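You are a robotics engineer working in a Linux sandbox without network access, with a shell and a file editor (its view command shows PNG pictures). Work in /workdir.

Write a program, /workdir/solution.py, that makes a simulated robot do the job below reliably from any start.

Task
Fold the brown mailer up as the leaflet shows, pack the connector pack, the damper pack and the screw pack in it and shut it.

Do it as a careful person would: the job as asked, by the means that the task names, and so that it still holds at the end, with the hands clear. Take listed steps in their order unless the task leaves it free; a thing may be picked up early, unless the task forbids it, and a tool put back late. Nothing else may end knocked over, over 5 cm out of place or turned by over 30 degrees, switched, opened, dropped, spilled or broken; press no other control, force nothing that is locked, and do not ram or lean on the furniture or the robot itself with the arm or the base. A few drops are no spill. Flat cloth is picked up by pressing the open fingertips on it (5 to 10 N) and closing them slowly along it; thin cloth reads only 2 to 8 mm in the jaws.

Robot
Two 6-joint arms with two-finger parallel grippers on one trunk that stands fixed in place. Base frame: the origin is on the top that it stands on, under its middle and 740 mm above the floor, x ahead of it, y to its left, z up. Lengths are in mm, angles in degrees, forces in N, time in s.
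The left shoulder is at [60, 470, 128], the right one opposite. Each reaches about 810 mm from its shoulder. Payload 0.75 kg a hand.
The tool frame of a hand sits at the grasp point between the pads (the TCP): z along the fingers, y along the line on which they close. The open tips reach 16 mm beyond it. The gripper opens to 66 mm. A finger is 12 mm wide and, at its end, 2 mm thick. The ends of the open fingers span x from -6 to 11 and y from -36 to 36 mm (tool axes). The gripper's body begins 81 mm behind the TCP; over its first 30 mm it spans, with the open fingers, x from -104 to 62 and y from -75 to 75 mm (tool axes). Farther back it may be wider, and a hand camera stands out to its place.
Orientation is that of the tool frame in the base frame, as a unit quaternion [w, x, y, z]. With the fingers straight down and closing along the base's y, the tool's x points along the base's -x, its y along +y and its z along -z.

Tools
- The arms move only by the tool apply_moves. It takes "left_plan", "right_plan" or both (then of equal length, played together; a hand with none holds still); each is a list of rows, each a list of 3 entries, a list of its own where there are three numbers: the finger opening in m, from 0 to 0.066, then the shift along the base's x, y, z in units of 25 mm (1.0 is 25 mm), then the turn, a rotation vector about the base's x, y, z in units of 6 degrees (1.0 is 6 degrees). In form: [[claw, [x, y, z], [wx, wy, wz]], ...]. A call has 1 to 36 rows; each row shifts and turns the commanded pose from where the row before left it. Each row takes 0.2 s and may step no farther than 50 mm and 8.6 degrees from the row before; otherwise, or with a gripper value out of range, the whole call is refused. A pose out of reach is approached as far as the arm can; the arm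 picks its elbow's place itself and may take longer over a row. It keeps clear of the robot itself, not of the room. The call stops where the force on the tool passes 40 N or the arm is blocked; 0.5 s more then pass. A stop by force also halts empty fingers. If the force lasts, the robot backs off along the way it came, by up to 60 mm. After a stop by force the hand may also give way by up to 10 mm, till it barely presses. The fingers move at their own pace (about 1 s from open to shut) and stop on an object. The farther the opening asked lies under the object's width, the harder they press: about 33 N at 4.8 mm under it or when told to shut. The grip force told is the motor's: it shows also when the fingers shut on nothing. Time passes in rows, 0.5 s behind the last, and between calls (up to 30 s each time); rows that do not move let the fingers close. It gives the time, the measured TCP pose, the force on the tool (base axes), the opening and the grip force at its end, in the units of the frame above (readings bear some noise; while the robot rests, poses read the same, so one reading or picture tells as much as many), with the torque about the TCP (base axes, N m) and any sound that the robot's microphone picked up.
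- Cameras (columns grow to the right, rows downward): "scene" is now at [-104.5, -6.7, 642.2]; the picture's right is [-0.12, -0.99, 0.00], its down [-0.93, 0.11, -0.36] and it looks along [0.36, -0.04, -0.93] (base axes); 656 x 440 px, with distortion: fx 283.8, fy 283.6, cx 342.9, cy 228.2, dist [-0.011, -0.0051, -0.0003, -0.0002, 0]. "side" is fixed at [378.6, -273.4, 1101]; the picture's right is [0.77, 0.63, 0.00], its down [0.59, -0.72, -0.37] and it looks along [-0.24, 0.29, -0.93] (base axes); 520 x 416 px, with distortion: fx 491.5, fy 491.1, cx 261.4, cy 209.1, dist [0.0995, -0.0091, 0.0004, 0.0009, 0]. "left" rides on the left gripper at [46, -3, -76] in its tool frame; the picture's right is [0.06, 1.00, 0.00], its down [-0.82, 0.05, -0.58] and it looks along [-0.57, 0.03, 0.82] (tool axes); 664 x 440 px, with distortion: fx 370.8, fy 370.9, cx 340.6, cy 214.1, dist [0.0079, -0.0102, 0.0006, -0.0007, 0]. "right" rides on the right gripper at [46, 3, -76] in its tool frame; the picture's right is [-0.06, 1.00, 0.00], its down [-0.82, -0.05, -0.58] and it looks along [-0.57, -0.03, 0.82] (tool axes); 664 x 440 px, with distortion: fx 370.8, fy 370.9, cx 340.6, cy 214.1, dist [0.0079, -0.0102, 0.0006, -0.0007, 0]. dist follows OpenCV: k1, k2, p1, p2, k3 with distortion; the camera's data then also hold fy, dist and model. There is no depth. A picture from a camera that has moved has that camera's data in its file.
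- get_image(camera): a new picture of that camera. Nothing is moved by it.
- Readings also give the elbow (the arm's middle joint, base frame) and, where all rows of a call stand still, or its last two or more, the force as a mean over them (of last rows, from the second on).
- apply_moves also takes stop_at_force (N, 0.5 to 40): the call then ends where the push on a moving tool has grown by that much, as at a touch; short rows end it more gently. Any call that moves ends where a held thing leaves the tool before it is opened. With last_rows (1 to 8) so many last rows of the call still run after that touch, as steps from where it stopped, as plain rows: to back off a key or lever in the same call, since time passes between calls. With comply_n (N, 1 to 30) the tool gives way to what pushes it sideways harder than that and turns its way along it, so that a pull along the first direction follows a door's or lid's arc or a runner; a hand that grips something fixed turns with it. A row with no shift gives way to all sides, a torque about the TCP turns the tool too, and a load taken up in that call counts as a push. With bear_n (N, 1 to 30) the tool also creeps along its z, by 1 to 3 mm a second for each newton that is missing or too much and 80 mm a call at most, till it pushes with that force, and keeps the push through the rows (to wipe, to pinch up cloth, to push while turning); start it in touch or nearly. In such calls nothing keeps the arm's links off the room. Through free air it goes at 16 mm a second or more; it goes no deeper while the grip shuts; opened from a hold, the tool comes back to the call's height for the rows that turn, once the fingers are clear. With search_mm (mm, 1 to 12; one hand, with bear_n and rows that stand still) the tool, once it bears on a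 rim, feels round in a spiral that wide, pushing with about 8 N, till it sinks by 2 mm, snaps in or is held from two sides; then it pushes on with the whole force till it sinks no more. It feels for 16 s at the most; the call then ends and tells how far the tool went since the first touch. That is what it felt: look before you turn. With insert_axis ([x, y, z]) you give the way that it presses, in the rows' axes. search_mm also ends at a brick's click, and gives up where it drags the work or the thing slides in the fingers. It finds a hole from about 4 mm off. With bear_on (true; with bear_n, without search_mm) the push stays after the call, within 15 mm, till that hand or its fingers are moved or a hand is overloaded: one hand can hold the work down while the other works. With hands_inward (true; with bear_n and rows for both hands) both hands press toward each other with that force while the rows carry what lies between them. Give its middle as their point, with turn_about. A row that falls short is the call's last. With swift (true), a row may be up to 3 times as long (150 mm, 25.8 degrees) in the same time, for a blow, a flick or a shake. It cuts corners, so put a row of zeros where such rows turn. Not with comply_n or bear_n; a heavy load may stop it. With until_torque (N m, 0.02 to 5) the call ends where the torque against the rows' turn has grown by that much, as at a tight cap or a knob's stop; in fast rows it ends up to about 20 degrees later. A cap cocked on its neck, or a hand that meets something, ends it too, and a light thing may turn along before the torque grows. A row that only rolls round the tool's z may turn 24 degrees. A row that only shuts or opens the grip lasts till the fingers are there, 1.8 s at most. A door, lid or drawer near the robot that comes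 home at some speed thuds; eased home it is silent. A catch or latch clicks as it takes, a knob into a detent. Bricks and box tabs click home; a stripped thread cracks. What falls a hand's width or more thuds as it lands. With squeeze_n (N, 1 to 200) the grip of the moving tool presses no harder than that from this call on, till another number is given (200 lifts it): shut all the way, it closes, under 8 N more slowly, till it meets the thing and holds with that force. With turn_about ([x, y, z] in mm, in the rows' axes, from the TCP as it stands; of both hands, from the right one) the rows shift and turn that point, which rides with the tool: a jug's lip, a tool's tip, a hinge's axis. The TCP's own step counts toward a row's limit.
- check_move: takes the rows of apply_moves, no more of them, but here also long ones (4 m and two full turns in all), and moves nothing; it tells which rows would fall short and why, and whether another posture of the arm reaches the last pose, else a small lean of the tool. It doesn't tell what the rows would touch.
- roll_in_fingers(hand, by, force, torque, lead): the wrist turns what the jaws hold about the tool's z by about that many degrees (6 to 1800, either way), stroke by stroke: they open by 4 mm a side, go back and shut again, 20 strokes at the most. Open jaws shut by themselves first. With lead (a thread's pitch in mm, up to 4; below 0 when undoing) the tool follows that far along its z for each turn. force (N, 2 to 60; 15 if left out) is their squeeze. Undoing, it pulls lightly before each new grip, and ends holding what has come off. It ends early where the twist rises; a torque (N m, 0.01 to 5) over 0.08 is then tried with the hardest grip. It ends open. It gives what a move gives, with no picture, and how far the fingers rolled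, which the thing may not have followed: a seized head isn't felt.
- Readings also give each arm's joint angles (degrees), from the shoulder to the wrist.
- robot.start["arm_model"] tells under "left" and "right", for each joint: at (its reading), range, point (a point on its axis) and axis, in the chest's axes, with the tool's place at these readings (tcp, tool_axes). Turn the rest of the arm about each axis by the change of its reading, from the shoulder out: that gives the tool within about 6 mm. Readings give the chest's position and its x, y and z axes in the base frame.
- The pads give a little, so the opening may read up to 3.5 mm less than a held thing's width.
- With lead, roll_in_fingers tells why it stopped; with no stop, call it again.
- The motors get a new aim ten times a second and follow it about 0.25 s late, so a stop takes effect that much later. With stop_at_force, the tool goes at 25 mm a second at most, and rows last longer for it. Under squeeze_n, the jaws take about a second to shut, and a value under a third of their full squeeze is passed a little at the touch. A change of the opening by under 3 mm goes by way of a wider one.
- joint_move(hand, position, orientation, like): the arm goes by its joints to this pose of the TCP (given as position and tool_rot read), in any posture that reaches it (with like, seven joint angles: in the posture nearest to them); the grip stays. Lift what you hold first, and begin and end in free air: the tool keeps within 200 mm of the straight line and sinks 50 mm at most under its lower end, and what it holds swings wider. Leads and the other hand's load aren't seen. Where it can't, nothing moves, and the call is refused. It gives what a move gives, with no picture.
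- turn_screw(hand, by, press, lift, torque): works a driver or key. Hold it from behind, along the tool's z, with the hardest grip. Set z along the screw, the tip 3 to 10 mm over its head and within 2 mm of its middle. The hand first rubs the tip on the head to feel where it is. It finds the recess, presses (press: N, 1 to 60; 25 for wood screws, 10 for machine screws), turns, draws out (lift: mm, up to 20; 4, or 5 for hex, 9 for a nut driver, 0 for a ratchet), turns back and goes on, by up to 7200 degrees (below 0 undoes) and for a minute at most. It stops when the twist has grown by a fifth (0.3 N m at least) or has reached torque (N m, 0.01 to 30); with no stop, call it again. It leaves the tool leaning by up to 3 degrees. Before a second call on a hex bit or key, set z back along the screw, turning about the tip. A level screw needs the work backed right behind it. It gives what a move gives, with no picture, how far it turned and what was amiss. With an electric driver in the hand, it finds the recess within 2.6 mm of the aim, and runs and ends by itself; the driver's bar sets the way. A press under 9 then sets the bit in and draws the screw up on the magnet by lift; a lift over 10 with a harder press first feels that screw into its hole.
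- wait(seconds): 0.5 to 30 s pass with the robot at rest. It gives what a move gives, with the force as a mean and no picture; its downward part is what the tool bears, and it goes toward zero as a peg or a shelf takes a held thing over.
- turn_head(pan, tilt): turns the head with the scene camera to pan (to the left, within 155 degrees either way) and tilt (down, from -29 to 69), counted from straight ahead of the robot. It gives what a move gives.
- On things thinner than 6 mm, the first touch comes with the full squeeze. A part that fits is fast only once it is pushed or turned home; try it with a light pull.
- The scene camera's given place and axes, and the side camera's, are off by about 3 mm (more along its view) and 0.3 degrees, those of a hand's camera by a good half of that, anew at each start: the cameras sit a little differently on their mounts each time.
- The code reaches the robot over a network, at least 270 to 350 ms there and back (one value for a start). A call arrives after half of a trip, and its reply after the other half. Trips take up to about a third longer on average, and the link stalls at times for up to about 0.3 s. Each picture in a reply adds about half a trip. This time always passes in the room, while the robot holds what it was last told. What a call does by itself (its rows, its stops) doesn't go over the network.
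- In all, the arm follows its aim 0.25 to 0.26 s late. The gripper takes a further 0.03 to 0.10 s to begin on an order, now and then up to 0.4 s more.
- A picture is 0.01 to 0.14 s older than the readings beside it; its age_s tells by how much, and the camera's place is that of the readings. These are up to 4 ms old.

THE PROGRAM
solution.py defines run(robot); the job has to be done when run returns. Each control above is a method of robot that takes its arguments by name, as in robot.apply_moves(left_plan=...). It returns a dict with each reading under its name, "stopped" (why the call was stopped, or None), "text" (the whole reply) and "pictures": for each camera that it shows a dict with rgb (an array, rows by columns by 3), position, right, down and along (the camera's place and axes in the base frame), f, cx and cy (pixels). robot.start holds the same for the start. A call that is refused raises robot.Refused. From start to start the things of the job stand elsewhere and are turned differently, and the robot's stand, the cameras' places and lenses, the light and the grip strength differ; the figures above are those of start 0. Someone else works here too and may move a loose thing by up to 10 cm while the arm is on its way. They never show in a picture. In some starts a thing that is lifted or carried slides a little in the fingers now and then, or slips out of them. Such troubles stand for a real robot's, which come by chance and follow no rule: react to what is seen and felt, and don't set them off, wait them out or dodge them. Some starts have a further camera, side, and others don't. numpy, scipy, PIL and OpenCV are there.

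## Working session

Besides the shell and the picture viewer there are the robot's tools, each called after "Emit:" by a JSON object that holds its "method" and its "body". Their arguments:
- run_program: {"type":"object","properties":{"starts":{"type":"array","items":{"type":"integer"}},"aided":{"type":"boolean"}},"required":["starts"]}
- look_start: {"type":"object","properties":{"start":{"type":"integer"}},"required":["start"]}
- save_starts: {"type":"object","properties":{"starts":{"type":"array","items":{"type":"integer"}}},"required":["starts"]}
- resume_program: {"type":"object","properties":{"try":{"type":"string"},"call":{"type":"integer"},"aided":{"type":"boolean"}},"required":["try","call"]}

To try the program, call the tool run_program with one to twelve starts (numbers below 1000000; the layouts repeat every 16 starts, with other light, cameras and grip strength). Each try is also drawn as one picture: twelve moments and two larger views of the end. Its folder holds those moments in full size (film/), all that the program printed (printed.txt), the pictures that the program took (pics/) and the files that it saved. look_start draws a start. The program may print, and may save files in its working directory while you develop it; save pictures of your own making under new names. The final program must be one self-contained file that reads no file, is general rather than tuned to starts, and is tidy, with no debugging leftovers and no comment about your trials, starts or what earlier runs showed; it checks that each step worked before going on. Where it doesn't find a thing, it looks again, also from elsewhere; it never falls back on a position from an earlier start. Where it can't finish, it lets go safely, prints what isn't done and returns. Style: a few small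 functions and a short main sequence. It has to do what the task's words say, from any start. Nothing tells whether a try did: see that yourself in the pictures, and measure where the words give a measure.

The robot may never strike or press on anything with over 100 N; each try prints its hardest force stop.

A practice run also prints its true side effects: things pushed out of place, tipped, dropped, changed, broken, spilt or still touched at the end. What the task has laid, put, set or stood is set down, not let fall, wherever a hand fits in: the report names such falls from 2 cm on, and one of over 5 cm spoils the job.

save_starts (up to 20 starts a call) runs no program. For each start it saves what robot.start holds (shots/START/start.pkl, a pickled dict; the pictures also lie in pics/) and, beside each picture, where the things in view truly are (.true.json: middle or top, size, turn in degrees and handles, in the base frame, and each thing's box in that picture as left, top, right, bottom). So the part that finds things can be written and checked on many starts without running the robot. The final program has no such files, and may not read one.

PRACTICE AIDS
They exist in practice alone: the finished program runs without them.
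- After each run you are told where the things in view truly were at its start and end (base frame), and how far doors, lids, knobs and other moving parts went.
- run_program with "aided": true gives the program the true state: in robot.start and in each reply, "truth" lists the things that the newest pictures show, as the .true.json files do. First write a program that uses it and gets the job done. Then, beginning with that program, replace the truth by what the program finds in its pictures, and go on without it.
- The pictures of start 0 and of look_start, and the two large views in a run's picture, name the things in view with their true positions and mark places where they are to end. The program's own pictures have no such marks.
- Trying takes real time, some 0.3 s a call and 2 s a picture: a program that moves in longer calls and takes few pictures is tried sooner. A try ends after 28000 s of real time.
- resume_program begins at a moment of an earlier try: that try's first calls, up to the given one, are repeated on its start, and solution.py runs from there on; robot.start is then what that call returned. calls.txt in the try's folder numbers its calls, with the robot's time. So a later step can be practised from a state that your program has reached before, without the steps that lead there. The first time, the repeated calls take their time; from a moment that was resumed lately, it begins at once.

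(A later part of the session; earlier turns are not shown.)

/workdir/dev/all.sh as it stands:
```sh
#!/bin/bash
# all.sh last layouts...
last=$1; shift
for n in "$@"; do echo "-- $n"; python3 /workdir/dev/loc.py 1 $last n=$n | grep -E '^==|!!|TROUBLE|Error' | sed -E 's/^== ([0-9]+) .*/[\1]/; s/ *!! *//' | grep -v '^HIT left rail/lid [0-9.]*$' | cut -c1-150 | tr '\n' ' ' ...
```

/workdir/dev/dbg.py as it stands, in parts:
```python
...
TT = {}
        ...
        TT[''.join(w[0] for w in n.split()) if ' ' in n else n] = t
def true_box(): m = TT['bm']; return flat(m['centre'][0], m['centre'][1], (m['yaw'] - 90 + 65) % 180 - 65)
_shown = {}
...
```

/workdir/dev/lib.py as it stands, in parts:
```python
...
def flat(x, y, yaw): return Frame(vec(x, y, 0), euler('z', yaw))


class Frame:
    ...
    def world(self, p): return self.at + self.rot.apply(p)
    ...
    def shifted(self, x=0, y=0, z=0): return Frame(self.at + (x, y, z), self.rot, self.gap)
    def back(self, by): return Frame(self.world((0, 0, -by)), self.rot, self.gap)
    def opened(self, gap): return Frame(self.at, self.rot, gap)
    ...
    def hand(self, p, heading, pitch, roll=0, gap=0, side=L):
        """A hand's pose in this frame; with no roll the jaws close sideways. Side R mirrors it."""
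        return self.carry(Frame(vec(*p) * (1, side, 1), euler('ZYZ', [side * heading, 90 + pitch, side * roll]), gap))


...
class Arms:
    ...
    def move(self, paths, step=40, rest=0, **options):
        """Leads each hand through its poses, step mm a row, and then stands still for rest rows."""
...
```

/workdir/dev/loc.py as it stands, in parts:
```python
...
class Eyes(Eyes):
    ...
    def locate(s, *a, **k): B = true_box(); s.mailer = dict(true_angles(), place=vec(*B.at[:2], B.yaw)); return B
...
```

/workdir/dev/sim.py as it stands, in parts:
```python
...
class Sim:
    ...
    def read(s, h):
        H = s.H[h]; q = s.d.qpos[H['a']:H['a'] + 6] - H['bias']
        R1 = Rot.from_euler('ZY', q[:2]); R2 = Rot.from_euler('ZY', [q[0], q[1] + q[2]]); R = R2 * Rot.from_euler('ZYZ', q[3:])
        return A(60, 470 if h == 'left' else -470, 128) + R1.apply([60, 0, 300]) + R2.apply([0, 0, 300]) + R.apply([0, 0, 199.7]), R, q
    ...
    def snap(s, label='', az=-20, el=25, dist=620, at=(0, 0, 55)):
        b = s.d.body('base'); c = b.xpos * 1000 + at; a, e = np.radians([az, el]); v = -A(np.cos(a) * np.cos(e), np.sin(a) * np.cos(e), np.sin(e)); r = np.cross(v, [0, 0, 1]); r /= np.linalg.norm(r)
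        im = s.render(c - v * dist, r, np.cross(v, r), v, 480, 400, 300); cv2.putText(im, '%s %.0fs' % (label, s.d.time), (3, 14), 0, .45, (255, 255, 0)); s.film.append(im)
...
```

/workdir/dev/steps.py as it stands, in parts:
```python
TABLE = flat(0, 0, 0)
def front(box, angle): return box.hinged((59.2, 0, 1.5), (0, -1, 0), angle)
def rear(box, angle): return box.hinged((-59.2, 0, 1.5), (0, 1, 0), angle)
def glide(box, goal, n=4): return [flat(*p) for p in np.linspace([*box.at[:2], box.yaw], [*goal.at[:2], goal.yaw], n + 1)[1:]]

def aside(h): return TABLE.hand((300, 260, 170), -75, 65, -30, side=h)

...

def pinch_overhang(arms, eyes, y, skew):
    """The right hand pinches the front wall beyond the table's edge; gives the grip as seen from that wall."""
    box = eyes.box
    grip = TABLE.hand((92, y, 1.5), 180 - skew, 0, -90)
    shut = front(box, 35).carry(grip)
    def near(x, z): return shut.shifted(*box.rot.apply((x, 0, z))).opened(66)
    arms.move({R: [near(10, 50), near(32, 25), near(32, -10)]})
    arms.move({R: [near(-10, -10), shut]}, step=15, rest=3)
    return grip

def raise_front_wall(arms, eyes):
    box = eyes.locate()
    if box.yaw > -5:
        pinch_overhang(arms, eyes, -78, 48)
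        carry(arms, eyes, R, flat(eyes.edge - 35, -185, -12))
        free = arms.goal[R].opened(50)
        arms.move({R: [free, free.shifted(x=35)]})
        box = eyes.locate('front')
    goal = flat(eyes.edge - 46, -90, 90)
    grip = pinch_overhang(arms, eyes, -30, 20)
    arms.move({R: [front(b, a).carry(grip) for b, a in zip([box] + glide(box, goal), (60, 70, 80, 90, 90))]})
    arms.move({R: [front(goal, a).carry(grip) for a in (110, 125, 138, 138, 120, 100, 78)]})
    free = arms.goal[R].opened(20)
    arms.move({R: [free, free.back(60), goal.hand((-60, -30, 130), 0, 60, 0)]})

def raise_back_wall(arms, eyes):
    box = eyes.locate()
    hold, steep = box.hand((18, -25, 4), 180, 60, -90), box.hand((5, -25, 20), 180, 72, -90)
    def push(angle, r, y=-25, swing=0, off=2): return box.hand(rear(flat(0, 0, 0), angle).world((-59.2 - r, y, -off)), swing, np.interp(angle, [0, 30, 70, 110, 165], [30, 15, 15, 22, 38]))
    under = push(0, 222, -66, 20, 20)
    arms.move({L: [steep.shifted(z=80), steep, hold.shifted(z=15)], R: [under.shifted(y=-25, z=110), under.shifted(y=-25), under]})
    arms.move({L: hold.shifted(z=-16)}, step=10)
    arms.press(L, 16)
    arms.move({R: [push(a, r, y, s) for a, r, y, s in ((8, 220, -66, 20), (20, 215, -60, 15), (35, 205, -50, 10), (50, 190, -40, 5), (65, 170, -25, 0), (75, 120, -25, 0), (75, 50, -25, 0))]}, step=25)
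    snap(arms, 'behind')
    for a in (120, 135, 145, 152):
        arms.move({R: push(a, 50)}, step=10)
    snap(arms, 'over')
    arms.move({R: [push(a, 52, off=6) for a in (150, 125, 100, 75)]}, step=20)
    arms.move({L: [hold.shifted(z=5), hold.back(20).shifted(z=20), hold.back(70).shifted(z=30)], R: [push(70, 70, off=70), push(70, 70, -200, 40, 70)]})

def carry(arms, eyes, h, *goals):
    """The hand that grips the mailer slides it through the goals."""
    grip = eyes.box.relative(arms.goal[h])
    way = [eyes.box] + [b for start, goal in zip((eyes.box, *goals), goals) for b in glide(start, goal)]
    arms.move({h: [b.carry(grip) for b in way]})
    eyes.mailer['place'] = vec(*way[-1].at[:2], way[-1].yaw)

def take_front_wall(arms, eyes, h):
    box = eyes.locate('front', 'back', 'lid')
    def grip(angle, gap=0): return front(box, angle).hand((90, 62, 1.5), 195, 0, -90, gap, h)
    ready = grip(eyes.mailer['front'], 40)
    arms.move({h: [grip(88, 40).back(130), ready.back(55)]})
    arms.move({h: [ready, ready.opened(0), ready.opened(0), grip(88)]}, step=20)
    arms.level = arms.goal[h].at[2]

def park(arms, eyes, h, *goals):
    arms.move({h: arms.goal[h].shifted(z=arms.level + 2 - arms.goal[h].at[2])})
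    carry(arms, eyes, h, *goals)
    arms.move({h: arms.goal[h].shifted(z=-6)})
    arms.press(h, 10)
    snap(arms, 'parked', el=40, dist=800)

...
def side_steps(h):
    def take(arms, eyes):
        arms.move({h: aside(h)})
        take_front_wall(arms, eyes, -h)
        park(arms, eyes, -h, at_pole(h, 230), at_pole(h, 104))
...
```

```bash
cd /workdir/dev; cp steps.py steps1.py; python3 - <<'E'
s=open('steps.py').read()
a=s.index('def pinch_overhang'); c=s.index('def carry')
s=s[:a]+'''def raise_front_wall(arms, eyes):
    box, goal = eyes.locate(), flat(290, -170, -25)
    grip = TABLE.hand((92, -75, 1.5), 135, 0, 90)
    shut = front(box, 35).carry(grip)
    def near(x, z): return shut.shifted(*box.rot.apply((x, 0, z))).opened(66)
    arms.move({R: [near(10, 50), near(32, 25), near(32, -10)]})
    arms.move({R: [near(-10, -10), shut]}, step=15, rest=3)
    snap(arms, 'pinched')
    arms.move({R: [front(b, a).carry(grip) for b, a in zip([box] + glide(box, goal), (60, 70, 80, 90, 100))]})
    arms.move({R: [front(goal, a).carry(grip) for a in (120, 120, 100, 85, 70)]})
    free = arms.goal[R].opened(26)
    arms.move({R: [free, free.back(40).shifted(z=50)]})

def raise_back_wall(arms, eyes):
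    take_front_wall(arms, eyes, R)
    arms.move({R: [wall_grip(eyes.box, R, a) for a in (105, 120, 136, 136, 120, 105, 90)]})
    park(arms, eyes, R, flat(eyes.edge - 46, -160, -90))
    box = eyes.locate('front')
    def push(angle, r, y=10, swing=0, off=2): return box.hand(rear(TABLE, angle).world((-59.2 - r, y, -off)), -swing, np.interp(angle, [0, 30, 70, 110, 165], [30, 15, 15, 22, 38]))
    under = push(0, 222, 66, 20, 20)
    arms.move({L: [under.shifted(y=25, z=110), under.shifted(y=25), under]})
    arms.move({L: [push(*p) for p in ((8, 220, 66, 20), (20, 215, 60, 20), (35, 205, 50, 20), (50, 190, 40, 15), (65, 170, 25, 10), (80, 120, 10, 10), (85, 50, 10, 10))]}, step=25)
    snap(arms, 'behind')
    for a in (120, 135, 145, 150):
        arms.move({L: push(a, 50)}, step=10)
    snap(arms, 'over')
    arms.move({L: [push(a, 52, off=6) for a in (150, 125, 100, 75)] + [push(70, 70, off=70), push(70, 70, 150, 20, 100), aside(L)]}, step=20)

'''+s[c:]
s=s.replace('''def take_front_wall(arms, eyes, h):''','''def wall_grip(box, h, angle, gap=0): return front(box, angle).hand((90, 58, 1.5), 195, 0, -90, gap, h)

def take_front_wall(arms, eyes, h):''').replace("return front(box, angle).hand((90, 62, 1.5), 195, 0, -90, gap, h)","return wall_grip(box, h, angle, gap)")
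s=s.replace('''        arms.move({h: aside(h)})
        take_front_wall(arms, eyes, -h)''','''        if h == R: take_front_wall(arms, eyes, -h)''')
open('steps.py','w').write(s)
E
./all.sh 3 2 15 10; python3 loc.py 1 1 n=6 >/dev/null;  python3 loc.py 2 3 | cut -c1-150
```

```text
-- 2
[1] [2] HIT foot/tuck flap 9.3 HIT foot/tuck flap 0.8 [3] joints {1: array([ -84.5,   76.8,   17.7,   32.7,  136.5, -141.7])} left row 9 out of reach: far TROUBLE a move was cut short == end fw=90 box=294,-158,1/90/0 
-- 15
[1] [2] HIT foot/tuck flap 6.8 [3] joints {1: array([ -82.2,   76.8,   17.7,   35. ,  135.3, -139. ])} left row 9 out of reach: far TROUBLE a move was cut short == end fw=90 box=339,-158,1/90/0 
-- 10
[1] [2] HIT foot/tuck flap 0.1 HIT foot/tuck flap 6.9 [3] joints {1: array([ -84.5,   76.8,   17.7,   32.8,  136.5, -141.7])} left row 9 out of reach: far TROUBLE a move was cut short == end fw=90 box=295,-158,1/90/0 
== 2 raise_front_wall box=292,-137,1/-16/0
17 r(118 -75 10) e(0 0 0) r0 F(-4 -1 2) g66 | 
20 r(90 -77 23) e(1 0 3) r1 F(-1 1 0) g2 | fw=34 box=288,-136,2/-15/0
24 r(53 -77 38) e(1 3 4) r1 F(6 1 4) g2 | fw=99 box=294,-166,1/-25/0
   !! HIT foot/tuck flap 10.5
32 r(56 -76 37) e(-12 2 5) r26 F(-2 0 4) g2 | fw=95 box=293,-168,4/-25/1
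   !! HIT foot/tuck flap 0.6
34 r(71 -75 34) e(1 1 2) r0 F(-3 -1 3) g2 | fw=70 box=291,-169,2/-25/0
36 r(80 -104 109) e(0 0 0) r0 F(-1 1 -3) g26 | 
== 3 raise_back_wall fw=70 box=291,-169,2/-25/0
38 r(88 -72 80) e(0 0 0) r0 F(-4 -2 1) g40 | 
42 r(61 -58 32) e(0 0 0) r0 F(2 3 0) g2 | fw=87
46 r(59 -57 33) e(0 1 0) r0 F(-2 -3 0) g2 | fw=90
47 r(59 -58 33) e(0 0 -1) r0 F(0 0 -1) g2 | 
51 r(-60 58 34) e(0 0 0) r0 F(-4 1 0) g2 | box=294,-159,2/90/1
52 r(-59 58 33) e(2 0 4) r1 F(-2 3 17) g2 | box=294,-158,1/90/0
   !! joints {1: array([ -84.5,   76.8,   17.7,   32.8,  136.5, -141.7])}
   !! left row 9 out of reach: far
55 l(162 21 140) e(443 -45 160) r100 F(13 5 -4) g0 | 
TROUBLE a move was cut short
== end fw=90 box=294,-158,1/90/0
```

```bash
cd /workdir/dev; python3 - <<'E'
s=open('dbg.py').read()
s=s.replace("def true_box(): m = TT['bm']; return flat(m['centre'][0], m['centre'][1], (m['yaw'] - 90 + 65) % 180 - 65)","def true_box(): m = TT['bm']; return flat(m['centre'][0], m['centre'][1], (m['yaw'] - 90 + 115) % 180 - 115)")
open('dbg.py','w').write(s)
s=open('steps.py').read()
s=s.replace("flat(290, -170, -25)","flat(295, -200, -15)").replace("park(arms, eyes, R, flat(eyes.edge - 46, -160, -90))","park(arms, eyes, R, flat(295, -210, -60), flat(eyes.edge - 46, -150, -90))")
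open('steps.py','w').write(s)
E
./all.sh 3 2 15 10; python3 loc.py 1 2 n=6 >/dev/null;  python3 loc.py 3 3 | cut -c1-150 | tail -n +7
```

```text
-- 2
[1] [2] HIT right cam/left inner wall 4.4 HIT right cam/left inner wall 6.6, right cam/left wall top 3.6 [3] HIT left lump/tuck flap 12.4 HIT right rail/lid 1.8 HIT right rail/lid 1.6 HIT right rail/lid 1.5 HIT right rail/lid 1.5, left lump/tuck flap 0.3 == end bw=54 fw=90 lid=-16 tf=-5 box=292,-151,2/-90/0 
-- 15
[1] [2] HIT right rail/left inner wall 9.1, right cam/left outer wall 2.9 HIT right cam/left outer wall 2.4, right rail/left inner wall 19.4, right cam/left inner wall 0.8, right cam/left wall top 1.2 HIT right rail/left inner wall 0.7, foot/tuck flap 1.5 HIT foot/tuck flap 0.4 [3] HIT foot/tuck flap 0.2 HIT foot/tuck flap 1.6 HIT foot/tuck flap 1.1 HIT foot/tuck flap 0.7 HIT foot/tuck flap 0.9 HIT left lump/tuck flap 11.2 HIT right rail/lid 1.6 HIT right rail/lid 1.7 HIT right rail/lid 1.6 HIT right rail/lid 1.5, left lump/tuck flap 0.3 == end Rfe=-2 bw=51 fw=90 lid=-13 tf=-4 box=336,-150,1/-90/0 
-- 10
[1] [2] HIT foot/tuck flap 0.1 HIT right cam/left inner wall 4.6 HIT right cam/left inner wall 11.1, right cam/left wall top 4.8 [3] HIT left lump/tuck flap 11.6 HIT right rail/lid 0.3 HIT right rail/lid 1.8 HIT right rail/lid 1.7 HIT right rail/lid 1.5 HIT right rail/lid 1.4, left lump/tuck flap 0.3 == end bw=53 fw=90 lid=-16 tf=-5 box=292,-151,2/-90/0 
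64 r(60 -59 32) e(-1 0 3) r0 F(2 -3 15) g2 | box=295,-148,1/-90/0
68 l(-282 66 -20) e(0 0 0) r0 F(-2 -3 3) g0 | 
   !! HIT left lump/tuck flap 12.1
73 l(-80 18 53) e(-5 11 2) r1 F(-7 -1 4) g0 | bw=74 fw=91 tf=-5 box=296,-156,1/-91/0
   !! HIT right rail/lid 0.2
74 l(-49 18 50) e(-4 10 3) r1 F(-5 0 -1) g0 | bw=105
   !! HIT right rail/lid 1.7
76 l(-39 18 46) e(-4 11 7) r1 F(-10 -3 5) g0 | bw=116 lid=-18 box=296,-157,1/-92/0
   !! HIT right rail/lid 2.5
77 l(-34 18 43) e(-3 11 10) r1 F(-10 -3 6) g0 | bw=124 lid=-31 box=297,-158,1/-92/0
   !! HIT right rail/lid 1.5
78 l(-30 18 41) e(-2 11 11) r1 F(-10 -2 8) g0 | bw=129 lid=-38
   !! HIT right rail/lid 1.4, left lump/tuck flap 0.3
86 l(-411 7 170) e(0 0 0) r0 F(0 4 1) g0 | bw=53 lid=-16 box=293,-151,1/-90/0
== end bw=53 fw=90 lid=-16 tf=-5 box=293,-151,1/-90/0
```

```bash
cd /workdir/dev; python3 - <<'E'
s=open('steps.py').read()
s=s.replace("(60, 70, 80, 90, 100))]})\n    arms.move({R: [front(goal, a).carry(grip) for a in (120, 120, 100, 85, 70)]})","(60, 70, 80, 90, 102))]})\n    arms.move({R: [front(goal, a).carry(grip) for a in (80, 60)]})")
s=s.replace("for a in (120, 135, 145, 150):","for a in (120, 140, 155, 165):")
open('steps.py','w').write(s)
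s=s.replace("    arms.move({L: [push(*p) for p in ((8,","    for p in ((8,").replace("(85, 50, 10, 10))]}, step=25)","(85, 50, 10, 10)): arms.move({L: push(*p)}, step=25); snap(arms, az=0, el=10)")
open('/tmp/steps_keep.py','w').write(open('steps.py').read()); open('steps.py','w').write(s)
E
python3 loc.py 1 2 n=6 >/dev/null;  python3 loc.py 3 3 cols=4| cut -c1-150 | tail -n +8; cp /tmp/steps_keep.py steps.py
```

```text
48 l(-281 66 -20) e(0 0 0) r0 F(-3 -3 1) g0 | box=294,-148,1/-90/0
49 l(-278 68 28) e(0 2 0) r0 F(1 2 -3) g0 | bw=4 fw=92 lid=3 box=294,-149,5/-90/3
51 l(-266 64 71) e(-3 4 -1) r1 F(-2 1 -3) g0 | fw=99 box=294,-150,12/-90/10
52 l(-234 53 116) e(-2 3 0) r0 F(-2 1 -2) g0 | fw=109 tf=2 box=294,-152,21/-90/19
54 l(-193 42 145) e(-2 2 0) r0 F(-2 1 -3) g0 | fw=117 box=294,-156,29/-90/27
55 l(-149 28 154) e(-2 4 0) r0 F(-2 1 -2) g0 | fw=126 tf=0 box=295,-162,36/-90/36
   !! HIT left lump/tuck flap 12.2
57 l(-100 21 121) e(-6 14 1) r2 F(-4 -2 2) g0 | bw=42 fw=112 tf=-5 box=295,-160,22/-91/21
   !! HIT left lump/tuck flap 1.5, left lump/lid 0.8
58 l(-78 12 52) e(-2 4 1) r1 F(-5 -2 2) g0 | fw=108 lid=5 box=295,-158,19/-91/17
   !! HIT left lump/lid 1.5
60 l(-61 20 50) e(-8 16 4) r2 F(-4 -1 0) g0 | bw=45 fw=115 box=297,-165,25/-93/24
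   !! HIT left lump/lid 2.1
61 l(-43 16 38) e(-3 7 2) r1 F(-6 -1 2) g0 | bw=50 fw=120 box=295,-166,30/-91/29
   !! HIT left lump/lid 2.2
62 l(-35 15 28) e(-2 7 2) r1 F(-7 -2 2) g0 | bw=57 box=295,-166,32/-91/31
   !! HIT left lump/lid 1.7
63 l(-31 16 21) e(-2 7 3) r1 F(-8 -2 3) g0 | bw=63 fw=122
   !! HIT left lump/lid 1.6, left lump/tuck flap 1.0
71 l(-411 8 170) e(0 0 0) r0 F(0 4 0) g0 | bw=22 fw=90 lid=0 tf=-3 box=292,-151,1/-90/0
== end bw=22 fw=90 tf=-3 box=292,-151,1/-90/0
```

View /workdir/m0.png

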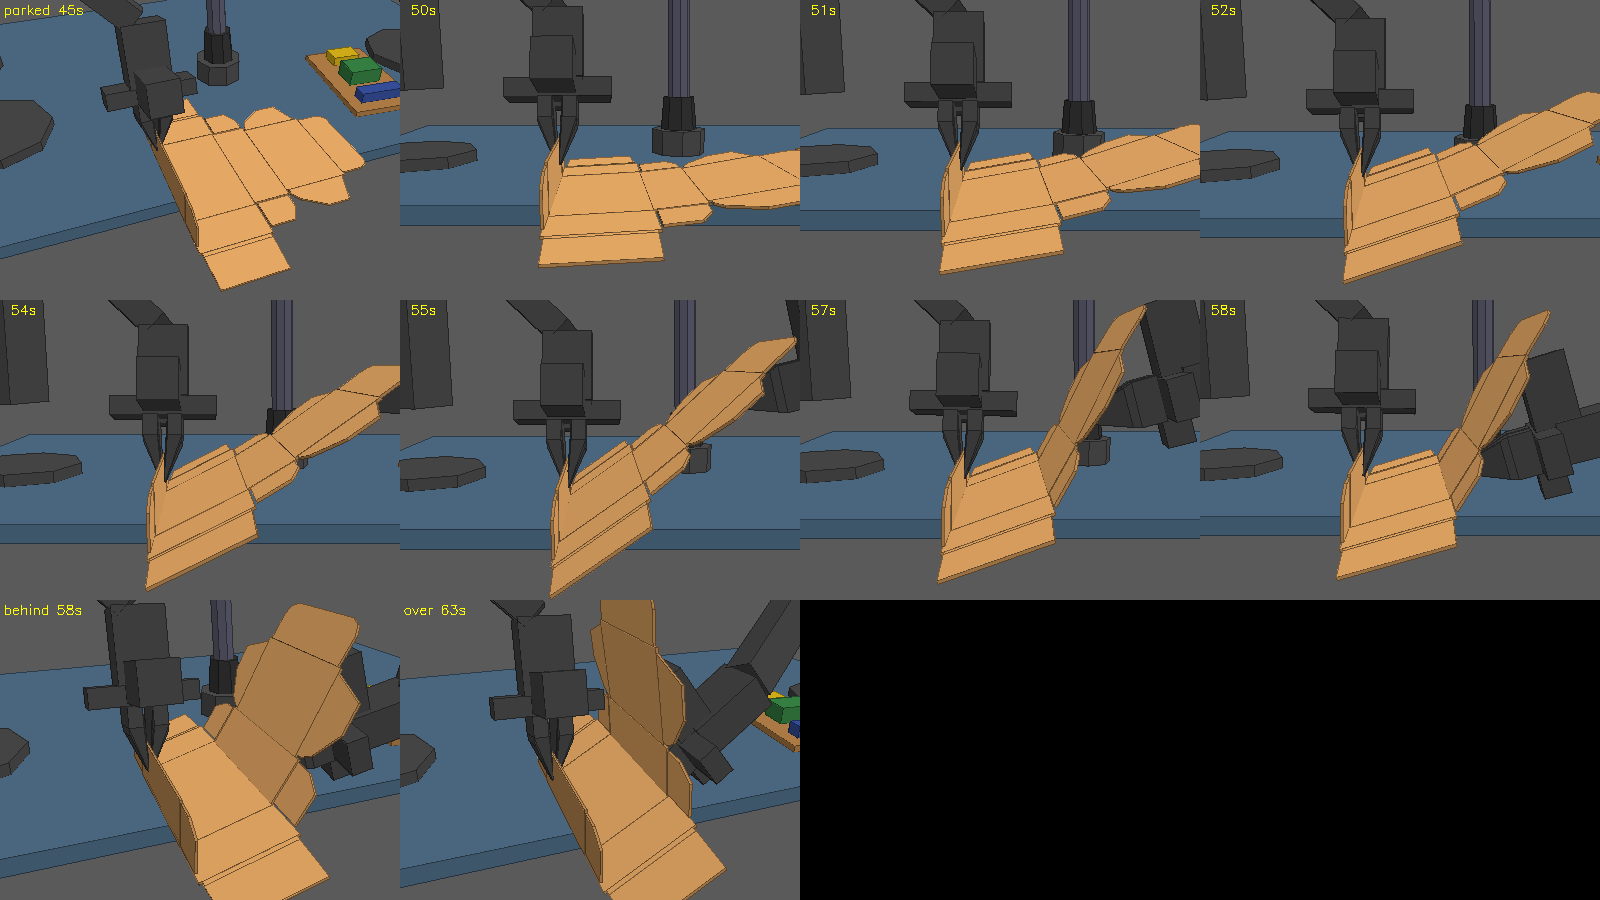

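```bash
cd /workdir/dev; ls -la; cat lib.py
```

```text
total 3116
drwxr-xr-x 2 agent agent    4096 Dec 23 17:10 .
drwxr-xr-x 7 agent agent    4096 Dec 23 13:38 ..
-rwxr-xr-x 1 agent agent     285 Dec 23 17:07 all.sh
-rw-r--r-- 1 agent agent 2995328 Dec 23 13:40 blank_med.npy
-rw-r--r-- 1 agent agent    2536 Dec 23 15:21 cal.py
-rw-r--r-- 1 agent agent    1495 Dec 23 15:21 cal2.py
-rw-r--r-- 1 agent agent     867 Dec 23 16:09 crop.py
-rw-r--r-- 1 agent agent    1202 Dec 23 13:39 cv0.py
-rw-r--r-- 1 agent agent    5589 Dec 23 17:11 dbg.py
-rw-r--r-- 1 agent agent    1216 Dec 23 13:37 e1.py
-rw-r--r-- 1 agent agent     993 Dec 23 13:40 e2.py
-rw-r--r-- 1 agent agent    1494 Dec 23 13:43 e3.py
-rw-r--r-- 1 agent agent    1316 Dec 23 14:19 e4.py
-rw-r--r-- 1 agent agent     716 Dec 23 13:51 e5.py
-rw-r--r-- 1 agent agent    1602 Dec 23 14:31 e6.py
-rw-r--r-- 1 agent agent     738 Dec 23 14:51 e7.py
-rw-r--r-- 1 agent agent    4731 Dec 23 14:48 hist.pkl
-rw-r--r-- 1 agent agent    1199 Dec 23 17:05 layouts.pkl
-rw-r--r-- 1 agent agent    6910 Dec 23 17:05 lib.py
-rw-r--r-- 1 agent agent    5434 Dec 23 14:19 lib0.py
-rw-r--r-- 1 agent agent    6864 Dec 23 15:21 lib1.py
-rw-r--r-- 1 agent agent    6805 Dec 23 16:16 lib2.py
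-rw-r--r-- 1 agent agent    1240 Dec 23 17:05 loc.py
-rw-r--r-- 1 agent agent       0 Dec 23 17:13 log.txt
-rw-r--r-- 1 agent agent     815 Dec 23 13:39 mont.py
-rw-r--r-- 1 agent agent     623 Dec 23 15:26 real.py
-rwxr-xr-x 1 agent agent     226 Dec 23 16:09 show.sh
-rw-r--r-- 1 agent agent   19156 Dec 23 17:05 sim.py
-rw-r--r-- 1 agent agent    8113 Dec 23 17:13 steps.py
-rw-r--r-- 1 agent agent    8715 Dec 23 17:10 steps1.py
-rw-r--r-- 1 agent agent    2076 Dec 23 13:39 t1.py
-rw-r--r-- 1 agent agent     786 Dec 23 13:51 t2.py
-rw-r--r-- 1 agent agent   10865 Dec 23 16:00 vis.py
-rw-r--r-- 1 agent agent    3514 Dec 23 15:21 vis1.py
import cv2
import numpy as np
from scipy.optimize import least_squares
from scipy.spatial.transform import Rotation as Rot

L, R = 1, -1
NAME = {L: 'left', R: 'right'}
TIP = np.array([4., 0, 16])
PLAY = np.array([.12, .5, .43, .24, .22, .2])


class Trouble(Exception):
    """A step did not work."""


def vec(*v): return np.array(v, float)
def cos(a): return np.cos(np.radians(a))
def sin(a): return np.sin(np.radians(a))
def euler(axes, angles): return Rot.from_euler(axes, angles, degrees=True)
def at_most(length, v): return v * length / max(length, np.linalg.norm(v))
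def flat(x, y, yaw): return Frame(vec(x, y, 0), euler('z', yaw))


class Frame:
    """A place and axes; for a hand, those of its fingertips, with the gap between them."""

    def __init__(self, at, rot, gap=0):
        self.at, self.rot, self.gap = at, rot, gap

    @property
    def yaw(self): return np.degrees(np.arctan2(*self.rot.apply([1, 0, 0])[1::-1]))
    def world(self, p): return self.at + self.rot.apply(p)
    def local(self, p): return self.rot.inv().apply(p - self.at)
    def shifted(self, x=0, y=0, z=0): return Frame(self.at + (x, y, z), self.rot, self.gap)
    def back(self, by): return Frame(self.world((0, 0, -by)), self.rot, self.gap)
    def opened(self, gap): return Frame(self.at, self.rot, gap)
    def carry(self, other): return Frame(self.world(other.at), self.rot * other.rot, other.gap)
    def relative(self, other): return Frame(self.local(other.at), self.rot.inv() * other.rot, other.gap)

    def hinged(self, point, axis, angle):
        rot = self.rot * Rot.from_rotvec(vec(*axis) * angle, degrees=True)
        return Frame(self.world(point) - rot.apply(point), rot)

    def hand(self, p, heading, pitch, roll=0, gap=0, side=L):
        """A hand's pose in this frame; with no roll the jaws close sideways. Side R mirrors it."""
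        return self.carry(Frame(vec(*p) * (1, side, 1), euler('ZYZ', [side * heading, 90 + pitch, side * roll]), gap))


def shoulder(h): return vec(60, 470 * h, 128)


def forward(h, q):
    fore = euler('ZY', [q[0], q[1] + q[2]])
    tool = fore * euler('ZYZ', q[3:])
    elbow = shoulder(h) + euler('ZY', q[:2]).apply([60, 0, 300])
    return Frame(elbow + fore.apply([0, 0, 300]) + tool.apply(TIP + (0, 0, 199.7)), tool)


def joints(h, pose):
    wrist = pose.world(-TIP - (0, 0, 199.7)) - shoulder(h)
    span, upper, crank = min(np.linalg.norm(wrist), 605), np.hypot(60, 300), np.arctan2(60, 300)
    waist = np.arctan2(wrist[1], wrist[0])
    lean = np.arctan2(np.hypot(*wrist[:2]), wrist[2]) - np.arccos((upper ** 2 + span ** 2 - 300 ** 2) / (2 * upper * span))
    bend = np.arccos((span ** 2 - upper ** 2 - 300 ** 2) / (600 * upper))
    hand = (Rot.from_euler('ZY', [waist, lean + bend]).inv() * pose.rot).as_euler('ZYZ')
    return np.degrees(np.r_[waist, lean - crank, bend + crank, hand])


def droop(q):
    """By how many degrees each joint gives way under the arm's own weight."""
    _, a, b, c, d, _ = (q + np.eye(7, 6)).T
    height = 486 * cos(a) - 97 * sin(a) + (351 + 100 * cos(d)) * cos(a + b) - 100 * sin(a + b) * sin(d) * cos(c)
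    return (height[6] - height[:6]) * (0, .092, .068, .266, .139, 0)


def with_offsets(h, pose, offsets):
    q = joints(h, pose)
    moved = forward(h, q + offsets)
    return Frame(pose.at + moved.at - forward(h, q).at, moved.rot, pose.gap)


class Arms:
    """Moves the hands through poses, allowing for the joints' offsets, droop and friction."""

    def __init__(self, robot):
        self.robot, self.now = robot, robot.start
        self.offsets = {h: np.zeros(6) for h in NAME}
        self.lead = {h: np.zeros(6) for h in NAME}
        self.goal = {h: self.reading(h) for h in NAME}
        self.sent = {h: with_offsets(h, pose, -droop(joints(h, pose))) for h, pose in self.goal.items()}

    def reading(self, h):
        rot = Rot.from_quat(np.roll(self.now[NAME[h] + '_tool_rot'], -1))
        return Frame(self.now[NAME[h] + '_position'] + rot.apply(TIP), rot, self.now[NAME[h] + '_finger_gap'])

    def pose(self, h): return with_offsets(h, self.reading(h), self.offsets[h])
    def force(self, h): return vec(*self.now[NAME[h] + '_wrist_force'])

    def between(self, h, end, n):
        """n poses on the way to end: the tips go straight, the wrist turns by its joints."""
        start = self.goal[h]
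        turns = np.linspace(joints(h, start), joints(h, end), n + 1)
        places = np.linspace([*start.at, start.gap], [*end.at, end.gap], n + 1)
        return [Frame(p[:3], forward(h, q).rot, p[3]) for p, q in zip(places, turns)]

    def row(self, h, pose):
        q = joints(h, pose)
        self.lead[h] = np.clip(self.lead[h] + 2 * (q - joints(h, self.goal[h])), -PLAY, PLAY)
        old, new = self.sent[h], with_offsets(h, pose, self.lead[h] - droop(q) - self.offsets[h])
        shift = at_most(49, new.world(-TIP) - old.world(-TIP))
        turn = at_most(8.5, (new.rot * old.rot.inv()).as_rotvec(degrees=True))
        rot = Rot.from_rotvec(turn, degrees=True) * old.rot
        self.sent[h], self.goal[h] = Frame(old.world(-TIP) + shift + rot.apply(TIP), rot), pose
        note_joints(h, joints(h, new))  # DBG
        return [float(np.clip(pose.gap, 0, 66)) / 1000, (shift / 25).tolist(), (turn / 6).tolist()]

    def move(self, paths, step=40, rest=0, **options):
        """Leads each hand through its poses, step mm a row, and then stands still for rest rows."""
        paths = {h: p if isinstance(p, list) else [p] for h, p in paths.items()}
        rows = {h: [] for h in paths}
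        for k in range(max(map(len, paths.values()))):
            ends, n = {h: p[min(k, len(p) - 1)] for h, p in paths.items()}, 1
            for h, end in ends.items():
                way = self.between(h, end, 6)
                swing = 6 * max(np.degrees((b.rot * a.rot.inv()).magnitude()) for a, b in zip(way, way[1:]))
                n = max(n, swing / 7.8, np.linalg.norm(end.at - way[0].at) / step, abs(end.gap - way[0].gap) / 13)
            for h, end in ends.items():
                rows[h] += [self.row(h, p) for p in self.between(h, end, int(np.ceil(n)))[1:]]
        for h, plan in rows.items():
            plan += [self.row(h, self.goal[h]) for _ in range(rest)]
        for i in range(0, len(plan), 36):
            self.now = self.robot.apply_moves(**{NAME[h] + '_plan': r[i:i + 36] for h, r in rows.items()}, **options)
            note(self, paths)  # DBG
            if self.now['stopped'] or 'out of reach' in self.now['text']:
                raise Trouble('a move was cut short')

    def press(self, h, force):
        """Lowers the aim until the hand presses down with about that force."""
        for _ in range(10):
            short = force - self.force(h)[2]
            if short < 2:
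                return
            self.move({h: self.goal[h].shifted(z=-np.clip(short * .7, 2, 6))})
        raise Trouble('the hand found nothing to press on')
```

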